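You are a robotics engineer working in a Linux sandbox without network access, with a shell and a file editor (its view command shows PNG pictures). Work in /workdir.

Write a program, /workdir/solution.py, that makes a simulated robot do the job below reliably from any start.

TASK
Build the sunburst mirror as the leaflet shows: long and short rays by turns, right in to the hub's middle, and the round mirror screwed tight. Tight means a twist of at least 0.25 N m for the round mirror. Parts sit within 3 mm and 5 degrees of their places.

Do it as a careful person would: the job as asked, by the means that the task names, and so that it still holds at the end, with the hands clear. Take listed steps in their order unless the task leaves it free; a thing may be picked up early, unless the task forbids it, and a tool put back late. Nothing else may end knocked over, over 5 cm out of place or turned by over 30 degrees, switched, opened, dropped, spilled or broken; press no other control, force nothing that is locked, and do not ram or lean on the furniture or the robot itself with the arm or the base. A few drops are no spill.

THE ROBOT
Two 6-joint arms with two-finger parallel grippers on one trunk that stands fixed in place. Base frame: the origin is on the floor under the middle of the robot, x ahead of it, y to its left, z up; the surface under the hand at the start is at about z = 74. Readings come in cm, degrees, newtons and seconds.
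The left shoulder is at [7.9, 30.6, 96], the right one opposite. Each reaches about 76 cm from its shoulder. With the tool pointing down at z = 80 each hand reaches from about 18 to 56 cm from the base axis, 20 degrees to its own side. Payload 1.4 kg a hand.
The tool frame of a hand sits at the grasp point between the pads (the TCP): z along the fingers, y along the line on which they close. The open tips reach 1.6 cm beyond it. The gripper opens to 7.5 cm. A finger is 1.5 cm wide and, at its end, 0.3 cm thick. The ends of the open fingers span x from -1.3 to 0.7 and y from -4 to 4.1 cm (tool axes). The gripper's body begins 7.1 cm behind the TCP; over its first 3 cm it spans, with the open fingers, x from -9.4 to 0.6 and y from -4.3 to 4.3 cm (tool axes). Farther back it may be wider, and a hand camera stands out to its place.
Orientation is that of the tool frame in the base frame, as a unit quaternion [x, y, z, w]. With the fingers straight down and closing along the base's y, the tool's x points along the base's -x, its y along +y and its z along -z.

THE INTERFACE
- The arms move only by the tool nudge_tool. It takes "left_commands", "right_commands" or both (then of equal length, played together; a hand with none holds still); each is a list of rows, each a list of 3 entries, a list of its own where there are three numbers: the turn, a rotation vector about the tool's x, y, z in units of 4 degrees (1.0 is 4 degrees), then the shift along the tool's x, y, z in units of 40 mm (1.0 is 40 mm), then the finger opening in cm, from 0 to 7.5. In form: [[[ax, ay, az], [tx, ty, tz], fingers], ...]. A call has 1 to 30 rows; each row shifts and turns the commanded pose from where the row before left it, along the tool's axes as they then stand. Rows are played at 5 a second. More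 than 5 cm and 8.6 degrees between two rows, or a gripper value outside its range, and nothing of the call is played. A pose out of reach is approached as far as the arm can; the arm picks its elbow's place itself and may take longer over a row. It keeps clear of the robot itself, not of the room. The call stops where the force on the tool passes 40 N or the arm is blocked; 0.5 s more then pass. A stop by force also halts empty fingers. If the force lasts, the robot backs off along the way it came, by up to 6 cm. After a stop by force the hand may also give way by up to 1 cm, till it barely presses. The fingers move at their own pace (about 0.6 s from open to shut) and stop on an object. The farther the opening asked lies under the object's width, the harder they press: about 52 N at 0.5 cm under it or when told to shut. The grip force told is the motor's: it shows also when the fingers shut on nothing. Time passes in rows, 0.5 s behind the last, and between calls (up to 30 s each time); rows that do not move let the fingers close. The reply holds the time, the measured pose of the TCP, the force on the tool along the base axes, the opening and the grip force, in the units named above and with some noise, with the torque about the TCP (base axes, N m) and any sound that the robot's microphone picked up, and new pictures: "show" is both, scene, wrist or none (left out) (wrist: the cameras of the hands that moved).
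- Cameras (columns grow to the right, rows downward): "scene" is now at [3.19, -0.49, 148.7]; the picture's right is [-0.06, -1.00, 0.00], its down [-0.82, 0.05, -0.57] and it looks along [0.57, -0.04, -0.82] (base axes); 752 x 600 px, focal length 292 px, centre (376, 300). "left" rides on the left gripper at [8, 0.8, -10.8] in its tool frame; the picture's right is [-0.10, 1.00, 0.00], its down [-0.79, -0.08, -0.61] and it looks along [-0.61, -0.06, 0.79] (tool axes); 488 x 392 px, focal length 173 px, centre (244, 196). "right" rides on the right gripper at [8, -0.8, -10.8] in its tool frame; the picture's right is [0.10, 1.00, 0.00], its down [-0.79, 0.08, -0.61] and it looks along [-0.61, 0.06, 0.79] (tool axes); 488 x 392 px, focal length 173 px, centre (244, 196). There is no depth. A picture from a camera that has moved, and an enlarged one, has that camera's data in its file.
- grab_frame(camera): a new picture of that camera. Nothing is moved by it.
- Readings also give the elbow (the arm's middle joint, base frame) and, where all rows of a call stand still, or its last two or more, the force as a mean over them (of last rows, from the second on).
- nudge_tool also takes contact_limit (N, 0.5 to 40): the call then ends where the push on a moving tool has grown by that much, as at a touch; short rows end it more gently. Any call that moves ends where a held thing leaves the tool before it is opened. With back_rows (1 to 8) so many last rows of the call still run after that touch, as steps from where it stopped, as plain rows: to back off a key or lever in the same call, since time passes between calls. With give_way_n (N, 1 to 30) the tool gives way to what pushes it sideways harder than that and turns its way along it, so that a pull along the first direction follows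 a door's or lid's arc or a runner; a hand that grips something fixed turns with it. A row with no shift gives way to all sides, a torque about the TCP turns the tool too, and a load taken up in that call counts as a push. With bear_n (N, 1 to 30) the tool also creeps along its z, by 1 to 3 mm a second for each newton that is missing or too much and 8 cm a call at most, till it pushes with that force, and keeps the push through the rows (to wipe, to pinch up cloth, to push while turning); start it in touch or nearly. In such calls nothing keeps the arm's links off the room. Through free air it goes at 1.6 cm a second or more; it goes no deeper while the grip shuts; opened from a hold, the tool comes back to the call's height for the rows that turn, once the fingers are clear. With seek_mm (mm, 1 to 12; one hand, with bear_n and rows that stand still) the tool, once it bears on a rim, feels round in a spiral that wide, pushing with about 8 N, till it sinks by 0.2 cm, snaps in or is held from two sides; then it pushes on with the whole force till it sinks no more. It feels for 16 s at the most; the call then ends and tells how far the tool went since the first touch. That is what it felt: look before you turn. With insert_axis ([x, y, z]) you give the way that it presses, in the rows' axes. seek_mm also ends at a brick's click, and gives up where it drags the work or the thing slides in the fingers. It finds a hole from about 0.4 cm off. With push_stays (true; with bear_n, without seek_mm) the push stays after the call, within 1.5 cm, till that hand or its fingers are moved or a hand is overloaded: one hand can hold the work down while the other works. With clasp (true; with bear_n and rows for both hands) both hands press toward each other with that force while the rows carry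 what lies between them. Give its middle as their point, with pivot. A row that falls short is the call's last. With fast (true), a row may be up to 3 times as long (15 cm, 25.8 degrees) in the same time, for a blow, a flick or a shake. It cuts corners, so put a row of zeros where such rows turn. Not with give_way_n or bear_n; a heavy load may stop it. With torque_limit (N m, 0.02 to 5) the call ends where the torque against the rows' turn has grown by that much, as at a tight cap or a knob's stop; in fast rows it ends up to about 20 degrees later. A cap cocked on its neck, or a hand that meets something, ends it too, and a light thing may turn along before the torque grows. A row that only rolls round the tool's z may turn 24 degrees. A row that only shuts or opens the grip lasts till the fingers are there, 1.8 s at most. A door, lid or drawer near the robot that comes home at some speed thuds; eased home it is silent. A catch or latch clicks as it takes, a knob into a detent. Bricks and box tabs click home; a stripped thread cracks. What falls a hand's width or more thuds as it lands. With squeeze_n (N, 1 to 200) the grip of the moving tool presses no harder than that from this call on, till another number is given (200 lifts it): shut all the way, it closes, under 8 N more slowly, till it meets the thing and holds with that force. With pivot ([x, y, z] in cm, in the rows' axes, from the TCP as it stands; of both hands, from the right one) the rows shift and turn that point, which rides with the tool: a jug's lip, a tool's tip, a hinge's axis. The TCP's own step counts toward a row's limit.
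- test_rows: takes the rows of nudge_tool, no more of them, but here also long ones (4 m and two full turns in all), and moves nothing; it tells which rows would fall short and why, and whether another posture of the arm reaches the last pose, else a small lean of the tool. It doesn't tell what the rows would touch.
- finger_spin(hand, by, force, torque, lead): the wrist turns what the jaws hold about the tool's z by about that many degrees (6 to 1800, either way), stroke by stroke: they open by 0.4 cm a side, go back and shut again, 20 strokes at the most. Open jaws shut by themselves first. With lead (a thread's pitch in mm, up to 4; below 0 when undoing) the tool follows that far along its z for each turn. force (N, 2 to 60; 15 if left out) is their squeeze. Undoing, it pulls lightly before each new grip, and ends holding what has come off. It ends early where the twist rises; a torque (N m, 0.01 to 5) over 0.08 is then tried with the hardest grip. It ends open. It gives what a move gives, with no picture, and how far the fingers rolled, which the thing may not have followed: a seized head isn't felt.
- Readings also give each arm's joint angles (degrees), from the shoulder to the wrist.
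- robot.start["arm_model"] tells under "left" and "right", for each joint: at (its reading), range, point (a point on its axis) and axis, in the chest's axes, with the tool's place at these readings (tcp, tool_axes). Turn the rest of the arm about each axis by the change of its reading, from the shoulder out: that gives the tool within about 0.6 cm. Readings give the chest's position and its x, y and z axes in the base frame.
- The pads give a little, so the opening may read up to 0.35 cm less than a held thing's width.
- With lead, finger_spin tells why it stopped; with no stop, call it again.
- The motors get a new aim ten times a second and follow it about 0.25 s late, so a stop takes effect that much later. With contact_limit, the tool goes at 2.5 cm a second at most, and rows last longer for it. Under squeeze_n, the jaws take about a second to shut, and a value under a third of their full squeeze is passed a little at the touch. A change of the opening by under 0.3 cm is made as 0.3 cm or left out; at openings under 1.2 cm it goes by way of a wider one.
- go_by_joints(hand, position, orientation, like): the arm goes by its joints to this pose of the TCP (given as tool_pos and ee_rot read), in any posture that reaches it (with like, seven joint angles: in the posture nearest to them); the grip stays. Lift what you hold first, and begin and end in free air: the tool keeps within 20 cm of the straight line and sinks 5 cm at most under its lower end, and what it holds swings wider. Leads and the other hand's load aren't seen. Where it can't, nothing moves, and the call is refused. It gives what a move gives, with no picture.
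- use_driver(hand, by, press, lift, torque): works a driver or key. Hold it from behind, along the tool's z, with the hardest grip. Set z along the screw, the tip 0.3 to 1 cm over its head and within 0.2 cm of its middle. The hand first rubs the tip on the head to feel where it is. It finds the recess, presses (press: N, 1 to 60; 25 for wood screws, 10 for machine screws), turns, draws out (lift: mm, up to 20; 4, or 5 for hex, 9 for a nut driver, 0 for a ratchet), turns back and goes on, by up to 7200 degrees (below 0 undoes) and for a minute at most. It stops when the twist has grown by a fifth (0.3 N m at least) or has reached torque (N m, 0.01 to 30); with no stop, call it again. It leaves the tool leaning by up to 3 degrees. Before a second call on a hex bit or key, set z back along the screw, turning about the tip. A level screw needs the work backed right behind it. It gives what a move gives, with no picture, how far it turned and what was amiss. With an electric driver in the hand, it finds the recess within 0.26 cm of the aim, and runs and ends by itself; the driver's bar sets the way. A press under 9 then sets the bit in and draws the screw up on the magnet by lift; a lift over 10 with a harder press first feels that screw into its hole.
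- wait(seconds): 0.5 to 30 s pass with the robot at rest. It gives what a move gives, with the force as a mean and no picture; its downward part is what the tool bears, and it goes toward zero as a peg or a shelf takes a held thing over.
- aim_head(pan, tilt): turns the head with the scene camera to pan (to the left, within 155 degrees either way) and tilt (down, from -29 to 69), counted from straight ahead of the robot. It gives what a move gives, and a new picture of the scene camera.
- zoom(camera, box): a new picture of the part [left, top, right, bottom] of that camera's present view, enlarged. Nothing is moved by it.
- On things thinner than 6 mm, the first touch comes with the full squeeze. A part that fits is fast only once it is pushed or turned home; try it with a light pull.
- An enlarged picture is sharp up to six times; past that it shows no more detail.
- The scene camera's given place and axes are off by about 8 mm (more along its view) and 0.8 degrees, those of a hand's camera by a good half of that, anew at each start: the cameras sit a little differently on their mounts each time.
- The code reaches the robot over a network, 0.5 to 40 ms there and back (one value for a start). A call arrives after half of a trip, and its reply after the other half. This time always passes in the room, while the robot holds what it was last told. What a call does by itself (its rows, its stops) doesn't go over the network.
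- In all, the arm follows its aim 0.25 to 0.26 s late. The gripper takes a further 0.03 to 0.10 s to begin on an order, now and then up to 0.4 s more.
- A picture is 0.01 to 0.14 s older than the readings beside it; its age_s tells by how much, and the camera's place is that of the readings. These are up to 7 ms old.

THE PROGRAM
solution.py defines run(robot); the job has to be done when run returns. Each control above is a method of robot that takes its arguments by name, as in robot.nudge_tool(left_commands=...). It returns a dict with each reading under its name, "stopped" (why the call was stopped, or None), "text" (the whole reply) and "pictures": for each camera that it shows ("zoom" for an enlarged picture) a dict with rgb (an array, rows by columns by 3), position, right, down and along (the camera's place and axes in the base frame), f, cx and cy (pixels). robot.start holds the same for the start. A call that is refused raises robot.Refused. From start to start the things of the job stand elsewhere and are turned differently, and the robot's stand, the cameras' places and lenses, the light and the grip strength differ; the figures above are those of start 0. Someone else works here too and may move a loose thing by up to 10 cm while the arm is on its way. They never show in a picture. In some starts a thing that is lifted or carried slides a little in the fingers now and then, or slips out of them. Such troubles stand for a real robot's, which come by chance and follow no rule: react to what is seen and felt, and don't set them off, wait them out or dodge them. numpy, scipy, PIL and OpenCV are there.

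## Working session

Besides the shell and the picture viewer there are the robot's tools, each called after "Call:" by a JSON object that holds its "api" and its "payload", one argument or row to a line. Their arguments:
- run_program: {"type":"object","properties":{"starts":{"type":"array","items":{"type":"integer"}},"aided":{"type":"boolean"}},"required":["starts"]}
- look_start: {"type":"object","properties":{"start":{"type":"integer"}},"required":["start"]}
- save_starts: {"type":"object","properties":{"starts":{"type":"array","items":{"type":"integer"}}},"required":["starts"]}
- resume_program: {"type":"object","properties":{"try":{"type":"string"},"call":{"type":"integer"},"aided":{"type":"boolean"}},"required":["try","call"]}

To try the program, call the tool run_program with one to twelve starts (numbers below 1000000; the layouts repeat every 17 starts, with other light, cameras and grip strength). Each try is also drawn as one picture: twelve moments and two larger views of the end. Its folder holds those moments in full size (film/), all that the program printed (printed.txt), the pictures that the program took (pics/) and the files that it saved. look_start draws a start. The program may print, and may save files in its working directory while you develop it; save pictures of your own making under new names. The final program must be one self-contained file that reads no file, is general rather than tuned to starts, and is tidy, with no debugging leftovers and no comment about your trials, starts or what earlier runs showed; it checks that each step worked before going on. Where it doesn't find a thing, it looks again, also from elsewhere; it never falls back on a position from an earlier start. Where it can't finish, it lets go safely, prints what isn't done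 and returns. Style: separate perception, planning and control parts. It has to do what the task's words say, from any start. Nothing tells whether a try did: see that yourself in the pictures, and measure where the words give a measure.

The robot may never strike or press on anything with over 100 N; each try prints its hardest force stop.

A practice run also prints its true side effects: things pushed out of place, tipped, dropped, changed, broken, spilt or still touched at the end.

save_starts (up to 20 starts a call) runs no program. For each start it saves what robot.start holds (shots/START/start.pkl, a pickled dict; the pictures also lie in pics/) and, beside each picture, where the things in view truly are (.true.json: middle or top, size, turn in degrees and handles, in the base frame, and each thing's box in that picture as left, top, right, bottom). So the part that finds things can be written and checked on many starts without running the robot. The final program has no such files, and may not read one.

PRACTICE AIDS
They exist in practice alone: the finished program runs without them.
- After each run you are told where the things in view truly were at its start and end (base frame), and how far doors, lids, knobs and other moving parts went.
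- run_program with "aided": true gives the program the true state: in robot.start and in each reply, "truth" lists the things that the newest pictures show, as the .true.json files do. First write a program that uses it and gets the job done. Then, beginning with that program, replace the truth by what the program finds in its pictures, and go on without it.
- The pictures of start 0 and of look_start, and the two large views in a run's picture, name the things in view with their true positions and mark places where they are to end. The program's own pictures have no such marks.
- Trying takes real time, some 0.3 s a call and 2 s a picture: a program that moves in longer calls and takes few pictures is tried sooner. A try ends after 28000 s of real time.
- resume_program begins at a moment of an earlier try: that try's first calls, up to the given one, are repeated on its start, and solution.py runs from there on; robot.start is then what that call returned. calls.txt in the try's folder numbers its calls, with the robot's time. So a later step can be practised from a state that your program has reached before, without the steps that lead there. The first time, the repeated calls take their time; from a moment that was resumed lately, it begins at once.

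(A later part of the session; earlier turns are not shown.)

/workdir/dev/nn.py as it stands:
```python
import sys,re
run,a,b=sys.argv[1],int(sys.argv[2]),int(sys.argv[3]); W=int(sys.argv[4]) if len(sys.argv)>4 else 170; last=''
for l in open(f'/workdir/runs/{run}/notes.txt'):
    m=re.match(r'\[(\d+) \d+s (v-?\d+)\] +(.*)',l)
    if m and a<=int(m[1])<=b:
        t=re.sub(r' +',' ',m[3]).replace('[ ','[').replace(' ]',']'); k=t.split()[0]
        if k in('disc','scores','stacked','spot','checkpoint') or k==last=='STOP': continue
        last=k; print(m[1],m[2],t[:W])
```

```bash
cd /workdir/dev && python nn.py 039_start13 556 650 230; python nn.py 039_start16 541 612 230
```

```text
558 v133 check [0.22 -0.23 -0.08 -0.04 -0.15 0.22] 0.88 1163
558 v133 seat 0 short -10 [-0.06 -0. -0. 0.06 -0.02 -0.25] 0.88 55 0.63
558 v133 seat 1 long 15 [0.09 -0.01 0. 1.25 0.03 0.18] 1.00 86 0.77
558 v133 seat 2 short 41 [-0.01 0.07 -0.01 -0.07 0.04 -1.33] 0.90 77 0.60
558 v133 seat 3 long 67 [0.09 0.07 -0.02 -0.55 0.16 -1.02] 1.00 118 0.58
558 v133 seat 4 short 92 [0.09 0.05 -0.02 -0.91 -0.08 0.31] 0.96 78 0.54
558 v133 seat 5 long 118 [0.02 0.05 -0.01 -0.5 0.02 -1.2] 0.99 115 0.65
558 v133 seat 6 short 144 [0.03 0.02 -0. -0.25 0.03 -0.32] 0.88 76 0.62
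558 v133 seat 7 long 170 [0.02 0.03 -0.01 0.43 -0.15 -0.69] 0.98 116 0.84
558 v133 seat 8 short -165 [0.03 -0. -0. 0.6 -0. 0.2] 0.93 56 0.83
558 v133 seat 9 long -139 [0.02 -0.04 -0.01 -0.03 -0.08 1.11] 0.98 116 0.88
558 v133 seat 10 short -113 [0.02 -0.05 -0.01 0.87 -0.04 1.02] 0.91 76 0.75
558 v133 seat 11 long -88 [-0.04 -0.04 -0.01 0.8 0. 0.56] 0.99 113 0.65
558 v133 seat 12 short -62 [0.02 -0.06 -0.02 0.91 0.12 1.33] 0.90 77 0.51
558 v133 seat 13 long -36 [0.01 -0.04 -0.01 -0.17 0.18 0.74] 1.00 119 0.79
558 v133 GAPS [-0.06 0.09 -0.01 0.09 0.09 0.02 0.03 0.02 0.03 0.02 0.02 -0.04 0.02 0.01] []
558 v133 TRUE hub [45.8, 2.1, 75.6] -113.00 gaps 169:-0.03 41:-0.04 67:0.00 -164:0.00 -138:0.02 144:-0.04 -88:0.01 93:0.11 118:0.03 -62:-0.01 -36:-0.02 -113:-0.05 15:0.05 -11:-0.06
559 v133 plate [45.18 -36.85 74.8] ('right', -1, 0.0) 0.00 100 3.20 5.00
560 v134 see [0.03 0.01 -0.22 0. 0. 0.] 0.63 166 pitch -0.0 
565 v134 width 1.06 [-0.06 -0.01 0.01 0.08 -0.31 0.05] 0.00 3.20 5.00
568 v135 held [0.13 -0.01 0.07 2.67 -0.16 0.] 0.69 152 hub [0.02 -0.22 -0.03 0.06 -0.02 0.22] 0.91 468
568 v135 off [-0.66 0.08 0.91] [-0.86 -0.25 -0.1] 3.60
578 v136 held [-0.01 -0. -0.01 -0.11 -0.13 0.03] 0.65 143 hub [0.01 0.07 0.01 0.03 -0.01 0.02] 0.93 473
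578 v136 off [-0.01 0.07 0.2] [-0.08 -0.02 -0.1] 0.55
580 v137 held [-0. -0. -0.01 0.01 -0.09 0.02] 0.61 138 hub [0.03 -0.1 -0.02 -0.01 0.03 -0.13] 0.93 485
580 v137 off [-0.15 -0.12 -0.71] [-0.01 0.09 -0.1] 0.41
591 v142 hub under plate [45.69 1.99 74.04 0. -0.11 -10.34] 0.91 911
591 v142 SURVEY 14 ['plate'] {'long': 0, 'short': 0, 'plate': 0, 'mirror': 1} amiss []
591 v142 TRUE hub [45.7, 2.1, 75.6] -113.00 gaps 169:-0.13 40:0.03 66:0.04 -164:-0.10 -138:-0.06 144:-0.12 -87:0.01 92:0.11 117:-0.02 -61:0.04 -36:0.06 -112:-0.08 15:0.14 -10:0.04
592 v143 check [-0.02 -0. 0.03 0.02 -0.08 0.01] 0.78 917
592 v143 seat 0 short -10 [-0.08 -0.01 -0. 0.05 0.01 -0.3] 0.59 38 0.54
592 v143 seat 1 long 15 [0.03 0.01 0. 0.99 -0.02 0.03] 0.75 65 0.69
592 v143 seat 2 short 41 [-0.07 0.01 -0. -0.14 -0.02 -0.55] 0.55 45 0.48
592 v143 seat 3 long 67 [-0. 0.08 -0.02 -0.57 -0.03 -0.88] 0.76 90 0.46
592 v143 seat 4 short 93 [0.07 0.04 -0.01 -0.39 0.02 0.76] 0.85 60 0.58
592 v143 seat 5 long 118 [-0.02 0.07 -0.02 -0.55 -0.01 -1.1] 0.77 92 0.48
592 v143 seat 6 short 144 [0.11 0.01 -0. -0.38 0.01 0.08] 0.65 57 0.43
592 v143 seat 7 long 170 [1.04 0.03 -0. 0.29 -0. -0.7] 0.85 87 0.79
592 v143 seat 8 short -165 [-0.01 -0.01 -0. 0.63 0.01 0.23] 0.60 41 0.58
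592 v143 seat 9 long -139 [-0.03 -0.06 -0.01 0.04 0.01 1.1] 0.78 95 0.74
592 v143 seat 10 short -113 [-0.05 -0. -0. 0.38 -0. 0.09] 0.67 57 0.55
592 v143 seat 11 long -87 [-0.07 -0.06 -0.02 0.7 -0.03 0.56] 0.91 94 0.70
592 v143 seat 12 short -62 [-0.02 -0.02 -0.01 0.45 -0.02 0.4] 0.57 49 0.45
592 v143 seat 13 long -36 [-0.05 -0.05 -0.01 -0.12 0.01 0.62] 0.75 86 0.69
595 v144 check [0.03 -0.01 -0.09 -0.01 0.03 -0.01] 0.96 515
595 v144 seat 0 short -10 [-0.03 0.02 -0. -0.31 0.01 -0.58] 1.00 40 0.51
595 v144 seat 2 short 41 [-0.08 0.02 -0. -0.1 0. -0.77] 0.97 50 0.52
595 v144 seat 12 short -62 [-0.03 -0.01 -0. 0. -0.01 0.28] 1.00 39 0.56
597 v145 check [0.02 0.18 -0.1 0.08 0.27 0.21] 0.94 253
597 v145 seat 8 short -164 [0.16 0.02 -0.01 -1.57 0.04 -0.04] 0.83 39 0.70
597 v145 GAPS [-0.03 0.03 -0.08 -0. 0.07 -0.02 0.11 1.04 0.16 -0.03 -0.05 -0.07 -0.03 -0.05] [7]
597 v145 TRUE hub [45.7, 2.1, 75.6] -113.00 gaps 169:-0.13 40:0.03 66:0.04 -164:-0.10 -138:-0.06 144:-0.12 -87:0.01 92:0.11 117:-0.02 -61:0.04 -36:0.06 -112:-0.08 15:0.14 -10:0.04
599 v146 check [-0.19 -0.29 -0.01 -0.03 0.04 -0.13] 0.83 453
610 v146 PUSH 7 1.04 left True 1.09 [-0.31 -0.35 -0.01 0.58 0.42 0.17]
615 v147 check [0.31 0.22 -0.03 0.01 0.19 -0.41] 0.83 926
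615 v147 seat 0 short -11 [0.02 0.01 -0. 0.07 0.01 -0.55] 0.91 39 0.57
615 v147 seat 1 long 15 [0.15 -0.02 0. 0.96 -0.01 0.14] 0.98 65 0.71
615 v147 seat 2 short 41 [0.03 -0.01 0. -0.25 -0.01 -0.09] 0.84 45 0.47
615 v147 seat 3 long 66 [-0.02 -0.07 0.01 -1.11 -0.02 0.86] 0.78 89 0.51
615 v147 seat 4 short 92 [0.08 -0.07 0.01 -1.11 0.01 0.86] 0.80 56 0.61
615 v147 seat 5 long 118 [-0. -0.09 0.02 -0.56 0.04 1.1] 0.77 93 0.64
615 v147 seat 6 short 144 [0.03 -0.04 0.01 -0.07 0.01 0.27] 0.60 55 0.48
615 v147 seat 7 long 169 [0.97 -0.08 0. 0.15 -0.05 0.96] 0.82 65 0.77
615 v147 seat 8 short -165 [0.1 -0.04 -0. 0.54 0. 0.24] 0.60 41 0.70
615 v147 seat 9 long -139 [0.05 -0.07 -0.01 0.09 0.02 1.13] 0.99 95 0.76
615 v147 seat 10 short -114 [0.04 -0. -0.01 1.01 -0.01 -0.19] 0.72 57 0.58
615 v147 seat 11 long -88 [-0.03 -0.02 -0.01 0.92 -0.01 0.09] 1.00 93 0.66
615 v147 seat 12 short -62 [-0.03 0.01 -0. 0.57 -0.01 -0.22] 0.82 48 0.44
615 v147 seat 13 long -36 [-0.02 -0. -0. -0.04 -0. 0.2] 1.00 86 0.74
618 v148 check [0.02 0.02 -0.22 -0.34 0.26 -0.1] 0.89 309
618 v148 seat 8 short -165 [0.12 -0.03 -0.01 0.35 0.04 0.5] 0.82 48 0.44
620 v149 check [0.02 0.14 -0.11 -0.12 -0.2 0.14] 0.96 300
620 v149 seat 6 short 144 [0.06 -0.07 0.01 -0. 0.02 0.9] 0.85 39 0.67
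620 v149 GAPS [0.02 0.15 0.03 -0.02 0.08 -0. 0.06 0.97 0.12 0.05 0.04 -0.03 -0.03 -0.02] [7]
620 v149 TRUE hub [46.0, 2.2, 75.6] -114.00 gaps 169:-0.03 41:-0.04 67:0.00 -165:0.10 -139:0.17 143:0.02 -88:0.00 92:0.01 118:-0.01 -63:0.03 -37:-0.04 -113:0.09 14:0.12 -11:-0.04
622 v150 check [-0.35 -0.27 -0.06 -0.13 0.08 0.02] 0.94 496
633 v150 PUSH 7 0.97 left True 1.09 [-0.3 -0.22 -0.01 0.33 0.27 0.15]
638 v151 check [0.46 0.14 0.06 0.06 0.2 -0.11] 0.76 901
638 v151 seat 0 short -11 [0.06 0. -0. 0.08 0.03 -0.52] 0.62 40 0.55
638 v151 seat 1 long 15 [0.12 -0.02 0. 0.82 -0.02 0.2] 0.69 59 0.68
638 v151 seat 2 short 41 [0.04 -0.03 0. -0.08 -0.01 0.51] 0.55 45 0.59
638 v151 seat 3 long 66 [-0.04 -0.1 0.02 -0.63 0.02 1.17] 0.76 89 0.66
638 v151 seat 4 short 92 [0.05 -0.03 0.01 -0.36 -0. 0.12] 0.76 52 0.63
638 v151 seat 5 long 118 [-0.02 -0.11 0.02 -0.52 0.06 1.3] 0.77 91 0.67
638 v151 seat 6 short 144 [0.19 -0.07 0.01 -0.23 0.04 0.89] 0.63 56 0.53
638 v151 seat 7 long 169 [0.89 -0.07 0. 0.04 0. 0.71] 0.81 64 0.77
638 v151 seat 8 short -165 [0.88 0. -0. 1.05 0. -0.29] 0.83 45 0.70
638 v151 seat 9 long -139 [0.11 0.02 -0. 0.18 0.03 0.1] 0.78 95 0.74
638 v151 seat 10 short -114 [0.01 0.01 0. 0.33 0.03 -0.63] 0.57 49 0.51
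638 v151 seat 11 long -88 [-0.05 0.09 0.02 0.95 0.01 -1.37] 0.91 94 0.67
638 v151 seat 12 short -62 [1.78 0.07 0.01 0.75 0.03 -1.63] 0.63 45 0.45
638 v151 seat 13 long -36 [0.03 0.04 0.01 -0.09 0.02 -0.36] 0.75 88 0.70
641 v152 check [0.01 0.02 -0.02 -0.05 0.22 -0.31] 0.79 483
641 v152 seat 0 short -11 [0.08 0.05 -0. -0.29 -0.03 -0.88] 0.71 36 0.44
641 v152 seat 1 long 15 [0.11 -0.03 0.01 0.33 -0.01 0.3] 0.88 84 0.74
641 v152 seat 2 short 40 [0.01 -0.03 -0. -0.18 0.08 0.54] 0.67 49 0.60
641 v152 seat 10 short -114 [0.03 0.03 0. 0.26 0.01 -0.6] 0.62 50 0.60
646 v153 check [0.03 -0.2 0. -0.13 0.12 0.69] 0.85 326
646 v153 seat 10 short -113 [0.04 0.07 0. 0.62 -0.05 -1.52] 0.60 42 0.51
649 v154 check [0.04 0.05 -0.04 0.03 0.03 -0.47] 0.85 178
649 v154 seat 10 short -114 [0.01 0.04 -0.01 1.37 0.02 -1.04] 0.81 42 0.47
649 v154 GAPS [0.08 0.11 0.01 -0.04 0.05 -0.02 0.19 0.89 0.88 0.11 0.01 -0.05 1.78 0.03] [7, 8, 12]
649 v154 TRUE hub [46.3, 2.2, 75.6] -114.00 gaps 169:-0.03 42:-0.05 67:-0.04 -165:0.39 -139:0.24 144:0.18 -89:0.00 93:0.01 119:0.12 -63:-0.02 -37:0.02 -115:0.17 15:0.02 -11:-0.04
543 v160 check [-0. -0.05 -0.18 0.61 0.02 -0.5] 0.87 1148
543 v160 seat 0 short -1 [0.01 -0.04 -0. 1.03 0. 0.91] 0.93 59 0.71
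543 v160 seat 1 long 25 [0.12 -0.05 -0. -0.11 0.08 0.85] 0.98 84 0.72
543 v160 seat 2 short 51 [-0.01 -0.04 0. 0.08 0.09 0.93] 0.93 80 0.69
543 v160 seat 3 long 76 [0.01 -0.05 -0.01 -0.5 0.42 0.96] 0.97 116 0.75
543 v160 seat 4 short 102 [0.04 -0.02 -0.01 -0.09 -0.02 1.11] 0.93 76 0.74
543 v160 seat 5 long 128 [0.03 0.02 -0.01 -0.07 0.06 -0.82] 0.99 115 0.94
543 v160 seat 6 short 154 [0.03 0.03 -0.01 -0.69 0.02 0.09] 0.90 74 0.75
543 v160 seat 7 long 179 [0.01 0.03 -0.01 0.02 -0.08 -1.21] 0.93 77 0.77
543 v160 seat 8 short -155 [-0.13 -0.01 0. 0.46 0.02 0.38] 0.97 58 0.86
543 v160 seat 9 long -129 [0.01 0.03 -0.01 0.29 -0.01 -0.67] 0.98 117 0.95
543 v160 seat 10 short -104 [0.08 0.01 0. 0.36 0.01 -0.16] 0.90 75 0.82
543 v160 seat 11 long -78 [0.03 0.01 -0. 0.56 0.02 -0.12] 0.99 113 0.80
543 v160 seat 12 short -52 [0.04 0.01 -0. 0.41 -0.01 -0.8] 0.89 76 0.66
543 v160 seat 13 long -26 [0.04 -0.02 0. -0.4 -0.14 0.6] 0.97 117 0.78
543 v160 GAPS [0.01 0.12 -0.01 0.01 0.04 0.03 0.03 0.01 -0.13 0.01 0.08 0.03 0.04 0.04] []
543 v160 TRUE hub [36.4, 6.8, 75.6] 102.00 gaps 178:0.00 102:0.08 -26:0.03 51:0.05 -78:-0.09 -1:0.00 76:0.09 153:-0.02 -130:-0.11 -104:-0.05 25:0.16 -155:-0.06 126:0.04 -52:0.00
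544 v160 plate [32.89 -31.47 74.8] ('right', -1, 0.0) 0.00 100 3.20 4.19
545 v161 see [-0.17 -0.11 -0.17 0. 0. 0.] 0.73 181 pitch -0.0 
552 v161 width 0.99 [0.09 -0.01 0.03 -0.06 0.23 0.05] 0.00 3.20 4.19
555 v162 held [0.1 0.03 0.09 2.51 -0.76 -0.] 0.69 150 hub [-0.11 -0.05 -0.05 0.24 0.09 -0.03] 0.90 407
555 v162 off [-0.38 0. 1.16] [-0.63 -0.45 -0.1] 3.69
561 v163 held [-0.04 -0.02 -0.02 -0.14 -0.09 0.] 0.72 155 hub [0.12 -0.09 0.02 0.06 0.01 0.05] 0.97 408
561 v163 off [-0.05 0.24 0.12] [-0.1 0.16 -0.1] 0.17
563 v164 held [0.03 -0. 0.06 0.25 -0.32 0.11] 0.71 153 hub [0.01 -0.01 -0.01 0.09 -0. -0.04] 0.96 408
563 v164 off [-0.02 0.14 0.26] [-0.09 0. -0.1] 0.50
565 v165 held [-0.04 -0.03 -0.03 -0.07 -0.01 -0.] 0.69 154 hub [-0.02 -0.03 -0.03 0.02 0.04 -0.01] 0.94 454
565 v165 off [-0.01 -0.04 -0.84] [0.16 0.26 -0.1] 1.03
576 v170 hub under plate [36.97 6.89 73.94 0.3 0.29 -0.73] 0.90 913
576 v170 SURVEY 14 ['plate'] {'long': 0, 'short': 0, 'plate': 0, 'mirror': 1} amiss []
576 v170 TRUE hub [36.4, 6.8, 75.6] 102.00 gaps 178:0.00 102:0.08 -26:0.03 51:0.05 -78:-0.09 -1:0.00 77:0.07 153:-0.02 -130:-0.11 -104:-0.05 25:0.16 -155:-0.06 126:0.04 -52:0.00
577 v171 check [0.02 0. -0.04 0.31 0.34 -0.] 0.84 902
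577 v171 seat 0 short -1 [0.06 0.01 -0. 1.02 0.02 0.22] 0.79 34 0.51
577 v171 seat 1 long 25 [0.14 -0.07 0. -0.02 0. 0.64] 0.95 63 0.70
577 v171 seat 2 short 51 [-0.04 -0.03 0. -0.05 0. 0.23] 0.66 47 0.64
577 v171 seat 3 long 76 [-0.12 -0.06 0.01 -0.34 0.02 0.9] 0.75 89 0.72
577 v171 seat 4 short 102 [-0.04 -0.03 -0. -0.44 -0.01 1.] 0.75 54 0.76
577 v171 seat 5 long 128 [-0.08 0.03 -0.01 -0.43 0.02 -0.73] 0.77 92 0.75
577 v171 seat 6 short 154 [-0.01 0.02 -0. -0.57 0.02 0.73] 0.59 51 0.55
577 v171 seat 7 long 179 [1.18 0.06 -0. -0.09 0. -1.08] 0.78 58 0.73
577 v171 seat 8 short -155 [-0.08 0.02 -0. 1.13 0.01 0.63] 0.61 41 0.58
577 v171 seat 9 long -129 [-0.02 0.05 0. 0.56 0.03 -0.65] 0.99 95 0.74
577 v171 seat 10 short -104 [0.1 0.02 0. 0.54 -0.01 -0.1] 0.87 53 0.66
577 v171 seat 11 long -78 [0.03 0.01 -0. 0.75 0. -0.18] 1.00 93 0.83
577 v171 seat 12 short -52 [0.07 -0.01 -0. 0.63 0.03 -0.58] 0.84 50 0.60
577 v171 seat 13 long -26 [0.12 -0.05 -0.01 -0.14 0. 0.73] 0.96 87 0.73
579 v172 check [0.02 -0.03 -0.04 -0.13 0.06 -0.13] 0.90 600
579 v172 seat 2 short 51 [-0.04 -0.04 0. -0.04 0.04 0.58] 1.00 56 0.64
579 v172 seat 8 short -155 [-0.05 -0.02 0. -0.03 -0.01 1.21] 0.61 51 0.57
581 v173 check [0.09 0.11 -0.24 0.49 0.05 0.22] 0.91 323
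581 v173 seat 5 long 128 [0.02 0.02 -0.01 -1.23 0.07 -0.59] 0.97 67 0.62
581 v173 seat 6 short 154 [0.07 0.06 -0. -0.14 -0.01 0.51] 0.91 43 0.55
584 v174 check [-0.11 -0.16 -0.1 -0.1 -0.18 -0.31] 0.86 336
584 v174 seat 4 short 102 [0.01 -0.01 -0. 0.29 0. 0.54] 0.66 31 0.50
586 v175 check [0.15 0.2 -0.24 -0.27 0.27 0.6] 0.82 252
586 v175 seat 8 short -155 [0.03 -0. -0. 0.02 0. 0.16] 0.86 47 0.51
588 v176 check [-0.12 0.03 -0.08 -0.26 -0.11 -0.34] 0.91 279
588 v176 seat 3 long 76 [0.02 -0.08 0. 0.24 0.01 0.93] 0.91 63 0.66
588 v176 GAPS [0.06 0.14 -0.04 0.02 0.01 0.02 0.07 1.18 0.03 -0.02 0.1 0.03 0.07 0.12] [7]
588 v176 TRUE hub [36.4, 6.8, 75.6] 102.00 gaps 178:0.00 102:0.08 -26:0.03 51:0.05 -78:-0.09 -1:0.00 77:0.07 153:-0.02 -130:-0.11 -104:-0.05 25:0.16 -155:-0.06 126:0.04 -52:0.00
592 v177 check [-0.24 -0.21 -0.03 0.08 0.11 -0.19] 0.87 483
601 v177 PUSH 7 1.18 right True 1.09 [-0.84 0.22 -0.02 -0.49 0.32 0.06]
607 v178 check [0.99 -0.06 -0.26 0. -0.67 0.51] 0.84 848
607 v178 seat 0 short -0 [0.06 0.01 -0. 1.02 0.03 0.46] 0.88 38 0.59
607 v178 seat 1 long 25 [0.05 -0.09 0. 0.45 0.01 1.35] 0.98 59 0.78
607 v178 seat 2 short 51 [-0. -0.03 0. 0.18 -0. 0.14] 0.86 46 0.60
607 v178 seat 3 long 77 [-0.04 -0.13 0.02 0.13 0.03 1.42] 0.99 89 0.76
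607 v178 seat 4 short 102 [0.04 -0.04 0.01 -0.07 0.01 0.32] 0.89 54 0.73
607 v178 seat 5 long 128 [0.28 -0.08 0.01 0.15 0.04 1.] 0.99 95 0.82
607 v178 seat 6 short 154 [0.32 -0.01 -0. -0.66 0.02 0.85] 0.83 56 0.57
607 v178 seat 7 long 180 [-0.16 0.05 -0. -0.15 0. -0.75] 0.88 60 0.66
607 v178 seat 8 short -155 [0.09 0.06 0. 0.66 0.01 -0.83] 0.96 46 0.66
607 v178 seat 9 long -129 [0.03 0.14 0.01 -0.05 0.04 -1.3] 0.98 94 0.75
607 v178 seat 10 short -103 [0.12 0.01 0.01 0.13 0.02 0.42] 0.84 51 0.68
607 v178 seat 11 long -78 [0.04 0.12 0.02 0.27 0.01 -1.47] 1.00 93 0.84
607 v178 seat 12 short -52 [0.08 0.01 0. 0.27 0.03 -0.73] 0.86 50 0.64
607 v178 seat 13 long -26 [0.05 -0. -0. -0.21 -0. 0.14] 0.99 82 0.78
607 v178 GAPS [0.06 0.05 -0. -0.04 0.04 0.28 0.32 -0.16 0.09 0.03 0.12 0.04 0.08 0.05] [5, 6]
607 v178 TRUE hub [37.2, 6.7, 75.6] 102.00 gaps 179:0.00 103:0.12 -26:-0.11 51:-0.02 -79:-0.02 0:-0.10 78:0.02 154:0.57 -130:0.04 -104:0.05 26:-0.02 -156:0.26 128:0.42 -53:-0.06
610 v179 check [-0.19 -0.02 -0.12 0.13 0.46 -0.01] 0.92 331
```

```bash
cd /workdir/dev && cat p2_fit.py
```

```text
# ---------------------------------------------------------------------------
# Perception: pictures and edge models
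# ---------------------------------------------------------------------------

TABLE = 74.0
SLOTS = 14
SLOT_STEP = 360.0 / SLOTS
SLOT_FLOOR, TOOTH_TOP, SLOT_HALF = 0.6, 1.44, 0.64
BOSS_RADIUS, BOSS_TOP, HUB_RADIUS, STUD_TOP = 3.8, 1.66, 6.8, 3.3
BAR_HALF, BALL = 0.6, 1.2
PLATE_SEAT, PLATE_FLOOR = 1.8, 0.2
RAY_LENGTH = {"long": 12.2, "short": 8.8}
RAY_LOOKS = {"long": (0.021, 1.205, 0.03), "short": (0.013, 1.18, 0.05)}

ANY, DARK, BRIGHT = 0, 1, -1


class View:
    """A picture and the pose of the camera that took it."""

    def __init__(self, picture, pose):
        self.rgb = picture["rgb"]
        self.pose = pose
        self.f = picture["f"]
        self.centre = np.array([picture["cx"], picture["cy"]])
        self.size = np.array(self.rgb.shape[1::-1])
        self.eye = place_of(pose)
        self.smooth = cv2.GaussianBlur(self.rgb.astype(np.float32), (0, 0), 0.7)
        self.mask = np.zeros(self.rgb.shape[:2], np.uint8)

    def project(self, points):
        local = (np.asarray(points, float) - self.eye) @ self.pose[:3, :3]
        return self.centre + self.f * local[..., :2] / np.maximum(local[..., 2:], 0.5)

    def sight(self, pixels):
        flat = (np.asarray(pixels, float) - self.centre) / self.f
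        return unit(np.concatenate([flat, np.ones_like(flat[..., :1])], -1) @ self.pose[:3, :3].T)

    def on_level(self, pixels, height):
        sight = self.sight(pixels)
        return self.eye + sight * (height - self.eye[2]) / sight[..., 2:]

    def shows(self, pixels, margin=2.0):
        """Which pixels lie in the picture and aren't masked."""
        whole = np.clip(pixels, 0, self.size - 1).astype(int)
        return np.all((pixels > margin) & (pixels < self.size - margin), -1) & (self.mask[whole[..., 1], whole[..., 0]] == 0)

    def colours(self, pixels):
        """Smoothed colours at a grid (rows, columns, 2) of pixel positions."""
        grid = (pixels - 0.5).astype(np.float32)
        return cv2.remap(self.smooth, grid, None, cv2.INTER_LINEAR, borderMode=cv2.BORDER_REPLICATE)


def edge_table(points, along, outward, shade, weight=1.0, slack=0.012):
    """One row for each edge point: place, direction, outward side, shade inside, weight, slack."""
    ones = np.ones((len(points), 1))
    return np.hstack([points] + [column * ones for column in (along, outward, shade, weight, slack)])


def circle_edges(radius, height, count, shade, weight=1.0):
    out = ring(1.0, 0.0, count)
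    return edge_table(ring(radius, height, count), ring(1.0, 0.0, count, 90.0), out, shade, weight)


def ball_edges(centre, radius, eye, slack, count=28):
    sight = eye - centre
    far = norm(sight)
    side = unit(np.cross(sight, [0.31, 0.95, 0.02]))
    axes = np.array([side, np.cross(sight / far, side), sight / far])
    out = ring(1.0, 0.0, count) @ axes
    near = radius * radius / far
    points = centre + near * axes[2] + out * math.sqrt(radius * radius - near * near)
    return edge_table(points, ring(1.0, 0.0, count, 90.0) @ axes, out, ANY, slack=slack)


class Prism:
    """A convex body given as a stack of quadrilaterals, sampled along its edges."""

    def __init__(self, layers, spacing, shortest=0.7):
        corners = np.concatenate(layers)
        top = len(corners) - 4
        faces = [[0, 1, 2, 3], [top, top + 1, top + 2, top + 3]]
        faces += [[k + i, k + (i + 1) % 4, k + 4 + (i + 1) % 4, k + 4 + i] for k in range(0, top, 4) for i in range(4)]
        sides = {}
        for face in faces:
            quad = corners[face]
            normal = unit(np.cross(quad[2] - quad[0], quad[3] - quad[1]))
            normal *= np.sign(normal @ (quad.mean(0) - corners.mean(0)))
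            for i in range(4):
                sides.setdefault(tuple(sorted((face[i], face[i - 1]))), []).append(normal)
        rows = []
        for (a, b), normals in sides.items():
            run = corners[b] - corners[a]
            if norm(run) >= shortest:
                count = max(3, round(norm(run) / spacing))
                for t in np.linspace(0.17, norm(run) - 0.17, count) / norm(run):
                    rows.append(np.r_[corners[a] + t * run, unit(run), normals[0], normals[1]])
        self.rows = np.array(rows)

    def repeated(self, poses):
        rows = self.rows.reshape(-1, 4, 3)
        self.rows = np.concatenate([rows @ p[:3, :3].T for p in poses]).reshape(-1, 12)
        return self

    def edges(self, eye, shade, crease_weight=0.0):
        points, along, first, second = np.split(self.rows, 4, 1)
        sight = unit(eye - points)
        a, b = (sight * first).sum(1), (sight * second).sum(1)
        rim = (a > 0) != (b > 0)
        table = [edge_table(points[rim], along[rim], (first + second)[rim], shade)]
        crease = (a > 0.12) & (b > 0.12)
        if crease_weight:
            table.append(edge_table(points[crease], along[crease], (first - second)[crease], ANY, crease_weight))
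        return np.concatenate(table)


def hidden_by_box(points, eye, low, high):
    """Which points lie behind or in the box from low to high, as seen from the eye."""
    run = eye - points
    run = np.where(np.abs(run) < 1e-9, 1e-9, run)
    a, b = (np.asarray(low) - points) / run, (np.asarray(high) - points) / run
    enter, leave = np.minimum(a, b).max(1), np.maximum(a, b).min(1)
    return (enter < leave) & (leave > 0) & (enter < 1)


def hidden_by_disc(points, eye, radius, height):
    run = eye - points
    cross = points + run * ((height - points[:, 2]) / run[:, 2])[:, None]
    return (points[:, 2] < height - 0.01) & (np.hypot(cross[:, 0], cross[:, 1]) < radius)


def hidden_by_ball(points, eye, centre, radius):
    sight = unit(eye - points)
    reach = np.maximum(((centre - points) * sight).sum(1), 0.0)
    return np.linalg.norm(points + sight * reach[:, None] - centre, axis=1) < radius


def slot_pose(slot):
    """Pose, in the hub's frame, of a ray that sits right in this slot."""
    return turn(z=slot * SLOT_STEP) @ shift(BOSS_RADIUS, 0.0, SLOT_FLOOR + BAR_HALF)


class RayModel:
    """A ray: the origin is the middle of its blunt end and x runs to the ball."""

    def __init__(self, kind):
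        self.length = RAY_LENGTH[kind]
        self.bar_length = self.length - 2 * BALL + 0.2
        self.ball = np.array([self.length - BALL, 0.0, 0.0])
        self.balance = np.array([0.58 * self.length, 0.0, 0.0])
        square = np.array([[0, -1, -1], [0, 1, -1], [0, 1, 1], [0, -1, 1]]) * BAR_HALF
        bevel, self.ball_radius, self.ball_slack = RAY_LOOKS[kind]
        face = square * (1.0 - bevel / BAR_HALF)
        self.bar = Prism([face, face + [self.bar_length, 0, 0]], 0.3)
        self.bulk = np.array([[x, 0.0, 0.0, 0.7, BAR_HALF] for x in np.arange(0.5, self.bar_length, 0.6)]
                             + [[*self.ball, BALL, BALL]])
        self.hull = np.concatenate([square + [x, 0, 0] for x in np.arange(0.0, self.bar_length, 1.5)]
                                   + [self.ball + BALL * np.r_[ring(1.0, 0.0, 6), [[0, 0, -1]]]])

    def hides(self, points, eye, margin=0.05):
        half = BAR_HALF + margin
        return (hidden_by_box(points, eye, [-margin, -half, -half], [self.bar_length, half, half])
                | hidden_by_ball(points, eye, self.ball, BALL + margin))

    def edges(self, eye):
        bar = self.bar.edges(eye, ANY, 0.4)
        end = bar[:, 0] < 1e-6
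        bar[end, 10] = np.where(bar[end, 2] > BAR_HALF - 0.05, 4.0, 1.0)
        bar = bar[~hidden_by_ball(bar[:, :3], eye, self.ball, BALL)]
        ball = ball_edges(self.ball, self.ball_radius, eye, self.ball_slack)
        half = BAR_HALF + 0.1
        ball = ball[~hidden_by_box(ball[:, :3], eye, [0, -half, -half], [self.bar_length + 0.1, half, half])]
        return np.concatenate([bar, ball])


RAYS = {kind: RayModel(kind) for kind in RAY_LENGTH}


def tooth_layer(height, half_gap):
    half = SLOT_STEP / 2
    spread = [(r, s * (r * sind(half) - half_gap) / cosd(half)) for r, s in ((3.9, -1), (6.7, -1), (6.7, 1), (3.9, 1))]
    return np.array([[x, y, height] for x, y in spread])


class DiscModel:
    """A round part: the origin is under its middle, the outline gives its height over the radius."""

    def __init__(self, outline, circles):
        self.radii, self.heights = np.transpose(outline)
        self.radius, self.height = self.radii.max(), self.heights.max()
        self.balance = np.array([0.0, 0.0, 0.6 * self.height])
        self.bulk = np.array([[0.0, 0.0, 0.0, self.radius, self.height]])
        self.hull = np.concatenate([ring(self.radius, 0.0, 16), ring(self.radius / 2, 0.0, 8)])
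        self.table = np.concatenate([circle_edges(r, z, max(20, round(14 * r)), ANY, w) for r, z, w in circles])

    def hides(self, points, eye, margin=0.05):
        hidden, run = np.zeros(len(points), bool), eye - points
        for level in np.linspace(0.0, self.height, 8):
            cross = points + run * ((level - points[:, 2]) / run[:, 2])[:, None]
            radius = np.hypot(cross[:, 0], cross[:, 1])
            solid = (radius < self.radius + margin) & (level < np.interp(radius, self.radii, self.heights) + 0.01)
            hidden |= solid & (level > points[:, 2] + 0.05)
        return hidden

    def edges(self, eye):
        return self.table[~self.hides(self.table[:, :3], eye, 0.0)]


PLATE = DiscModel([(0.0, PLATE_FLOOR), (5.59, PLATE_FLOOR), (5.6, 1.4), (6.6, 1.4)],
                  [(6.6, 1.4, 1.0), (5.6, 1.4, 1.0), (5.58, PLATE_FLOOR, 0.5), (6.6, 0.0, 0.5), (0.55, PLATE_FLOOR, 2.0)])
MIRROR = DiscModel([(0.0, 1.54), (2.82, 1.54), (2.9, 1.4)], [(2.9, 1.4, 0.7), (2.55, 1.54, 1.5), (2.9, 0.0, 1.0)])


class HubModel:
    """The hub with the rays in its slots: the origin is under its middle and x runs along a slot."""

    teeth = Prism([tooth_layer(SLOT_FLOOR, SLOT_HALF), tooth_layer(TOOTH_TOP - 0.17, SLOT_HALF),
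                   tooth_layer(TOOTH_TOP, SLOT_HALF + 0.116)], 0.45
                  ).repeated([turn(z=(k + 0.5) * SLOT_STEP) for k in range(SLOTS)])

    bulk = np.array([[0.0, 0.0, 0.0, HUB_RADIUS, BOSS_TOP], [0.0, 0.0, 0.0, 0.5, STUD_TOP]])
    hull = ring(HUB_RADIUS, 0.0, 16)

    def __init__(self, filled=None):
        self.filled = filled or {}

    def edges(self, eye):
        teeth = self.teeth.edges(eye, DARK)
        teeth = teeth[~hidden_by_disc(teeth[:, :3], eye, BOSS_RADIUS + 0.05, BOSS_TOP)]
        side = unit([-eye[1], eye[0], 0.0])
        shaft = np.outer(np.linspace(2.1, 3.1, 5), [0, 0, 1])
        stud = [edge_table(shaft + 0.39 * out, [0, 0, 1], out, ANY, 0.5, 0.03) for out in (side, -side)]
        table = np.concatenate([teeth, circle_edges(3.66, BOSS_TOP, 56, BRIGHT, 0.5)] + stud)
        owner = np.full(len(table), -1)
        for slot, kind in self.filled.items():
            pose = slot_pose(slot)
            ray = RAYS[kind].edges(carry(inverse(pose), eye))
            outside = np.maximum(ray[:, :1] - (HUB_RADIUS - BOSS_RADIUS), 0.0)
            slack = 0.025 + 0.01 * outside + 0.08 * (np.abs(ray[:, 3:4]) < 0.999)
            keep = (ray[:, 0] > 0.4) & ((outside[:, 0] > 0.5) | (ray[:, 2] > 0))
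            ray = edge_table(carry(pose, ray[:, :3]), ray[:, 3:6] @ pose[:3, :3].T, ray[:, 6:9] @ pose[:3, :3].T,
                             ANY, ray[:, 10:11] * np.where(outside > 0, 0.35, 0.7), slack)[keep]
            table, owner = np.concatenate([table, ray]), np.r_[owner, np.full(len(ray), slot)]
        for slot, kind in self.filled.items():
            keep = (owner == slot) | ~shadow_of(RAYS[kind], slot_pose(slot))(table[:, :3], eye)
            table, owner = table[keep], owner[keep]
        return table


MODELS = dict(RAYS, hub=HubModel(), plate=PLATE, mirror=MIRROR)


def shadow_of(model, pose):
    """A test for the points that the part at this pose hides from an eye."""
    back = inverse(pose)
    return lambda points, eye: model.hides(carry(back, points), carry(back, eye), 0.12)


def shadows_of(parts):
    """A test for the points that any of the parts hides from an eye."""
    tests = [shadow_of(part.model, part.pose) for part in parts]
    return lambda points, eye: np.any([np.zeros(len(points), bool)] + [test(points, eye) for test in tests], 0)


def find_edges(view, pixels, normals, shade, reach):
    """Searches along each normal for the edge; gives its offset in pixels and its contrast."""
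    step = 0.5 if reach < 12 else 1.0
    count = int(reach / step) + 3
    offsets = np.arange(-count, count + 1) * step
    line = pixels[:, None] + normals[:, None] * offsets[:, None]
    side = (normals[:, ::-1] * [1.2, -1.2])[:, None]
    colour = (view.colours(line) + view.colours(line + side) + view.colours(line - side)) / 3
    change = colour[:, 4:] - colour[:, :-4]
    level = cv2.blur(colour.mean(2), (11, 1))[:, 2:-2] + 25.0
    light = change.mean(2)
    tint = change - colour[:, 2:-2] * (light / (colour[:, 2:-2].mean(2) + 5.0))[..., None]
    free = np.sqrt(light ** 2 + 1.5 * (tint ** 2).sum(2))
    strength = np.where(shade[:, None] == ANY, free, light * shade[:, None])
    offsets = offsets[2:-2]
    peak = (strength[:, 1:-1] >= strength[:, :-2]) & (strength[:, 1:-1] > strength[:, 2:])
    merit = np.sqrt(np.maximum(strength / level, 0)) * np.exp(-0.7 * (offsets / reach) ** 2)
    best = (merit[:, 1:-1] * peak).argmax(1) + 1
    rows = np.arange(len(pixels))
    before, top, after = (strength[rows, best + k] for k in (-1, 0, 1))
    fine = np.clip(0.5 * (after - before) / np.maximum(2 * top - before - after, 1e-6), -0.5, 0.5)
    return offsets[best] + fine * step, top / level[rows, best] * peak[rows, best - 1]


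class Fit:
    """A fitted pose, the share of edge points that were found, and its uncertainty."""

    def __init__(self, pose, support, count, spread):
        self.pose, self.support, self.count, self.spread = pose, support, count, spread


def edge_terms(view, model, pose, reach, hidden):
    """Linearised edge errors in cm for small moves of the model along its own axes."""
    eye = carry(inverse(pose), view.eye)
    table = model.edges(eye)
    points = carry(pose, table[:, :3])
    pixels = view.project(points)
    keep = view.shows(pixels, 4.0)
    if hidden is not None:
        keep &= ~hidden(points, view.eye)
    if keep.sum() < 3:
        return None
    table, points, pixels = table[keep], points[keep], pixels[keep]
    across = unit(np.cross(table[:, 3:6], table[:, :3] - eye))
    across *= np.where((across * table[:, 6:9]).sum(1) < 0, -1.0, 1.0)[:, None]
    along = unit(view.project(points + 0.01 * table[:, 3:6] @ pose[:3, :3].T) - pixels)
    normals = along[:, ::-1] * [1, -1]
    scale = ((view.project(points + 0.01 * across @ pose[:3, :3].T) - pixels) * normals).sum(1) / 0.01
    normals *= np.sign(scale)[:, None]
    scale = np.maximum(np.abs(scale), 1e-3)
    offset, contrast = find_edges(view, pixels, normals, table[:, 9], max(2.0, reach * np.median(scale)))
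    slope = np.hstack([across, np.radians(np.cross(table[:, :3], across))])
    clear = np.clip((contrast - 0.03) / 0.07, 0.0, 1.0)
    return slope, offset / scale, clear, np.hypot(0.35 / scale, table[:, 11]), table[:, 10]


def fit_pose(views, model, guess, doubt, reaches, hidden=None, pivot=(0.0, 0.0, 0.0)):
    """Moves the model from the guess onto the edges in the views.

    doubt: how far the guess may be off along and about its axes, taken at the pivot.
    reaches: how far edges are sought in each round.
    """
    pose, centre = guess, shift(*pivot)
    prior = np.diag(1.0 / np.square(doubt))
    for reach in reaches:
        terms = [t for t in (edge_terms(v, model, pose, reach, hidden) for v in views) if t]
        if not terms:
            return Fit(guess, 0.0, 0, np.array(doubt, float))
        slope, error, clear, noise, weight = (np.concatenate(part) for part in zip(*terms))
        slope[:, 3:] -= np.radians(np.cross(pivot, slope[:, :3]))
        drift = twist(inverse(guess @ centre) @ pose @ centre)
        move = np.zeros(6)
        for width in (0.7, 0.45, 0.3, 0.2, 0.2):
            sigma = np.maximum(noise * 1.5, reach * width)
            trust = clear * weight / (1 + ((error - slope @ move) / sigma) ** 2) ** 2
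            gain = trust / (4.0 * np.maximum(noise, 0.1 * reach) ** 2)
            normal = slope.T @ (slope * gain[:, None]) + prior
            move = np.linalg.solve(normal, slope.T @ (gain * error) - prior @ drift)
        pose = pose @ centre @ from_twist(move) @ inverse(centre)
    found = (np.abs(error - slope @ move) < 2.5 * noise) & (clear > 0.15)
    return Fit(pose, float(np.average(found, weights=weight)), int(found.sum()), np.sqrt(np.diag(np.linalg.inv(normal))))


def best_fit(view, model, guesses, doubt, reaches, hidden=None, pivot=(0.0, 0.0, 0.0), enough=1.0):
    """The best of the fits from these guesses, or the first with enough support."""
    fits = []
    for guess in guesses:
        fits.append(fit_pose([view], model, guess, doubt, reaches, hidden, pivot))
        if fits[-1].support > enough and fits[-1].count >= 25:
            break
    return max(fits, key=lambda fit: fit.support * min(fit.count, 25))


def moves_about(pivot, along, across, yaws):
    """All small moves in the level that are made up of these shifts and turns about the pivot."""
    turns = np.array([shift(*pivot) @ turn(z=yaw) @ inverse(shift(*pivot)) for yaw in yaws])
    return np.concatenate([shift(x, y) @ turns for x in along for y in across])


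def scan(view, model, guess, moves, step, hidden=None):
    """The guess after the move that brings most of the model's edges onto edges, weak or strong."""
    table = model.edges(carry(inverse(guess), view.eye))
    table = table if hidden is None else table[~hidden(carry(guess, table[:, :3]), view.eye)]
    if not len(table):
        return guess
    points = carry(guess, table[:, :3])
    along = view.project(points + step * table[:, 3:6] @ guess[:3, :3].T) - view.project(points)
    normals = unit(along[:, ::-1] * [1, -1]) * max(1.0, 0.6 * step * view.f / norm(view.eye - place_of(guess)))
    poses = guess @ moves
    pixels = view.project(table[:, :3] @ poses[:, :3, :3].transpose(0, 2, 1) + poses[:, None, :3, 3])
    inner, outer = view.colours(pixels - normals), view.colours(pixels + normals)
    contrast = np.linalg.norm(inner - outer, axis=2) / (inner.mean(2) + outer.mean(2) + 50.0)
    return poses[((contrast / (contrast + 0.08) * view.shows(pixels)) @ table[:, 10]).argmax()]
```

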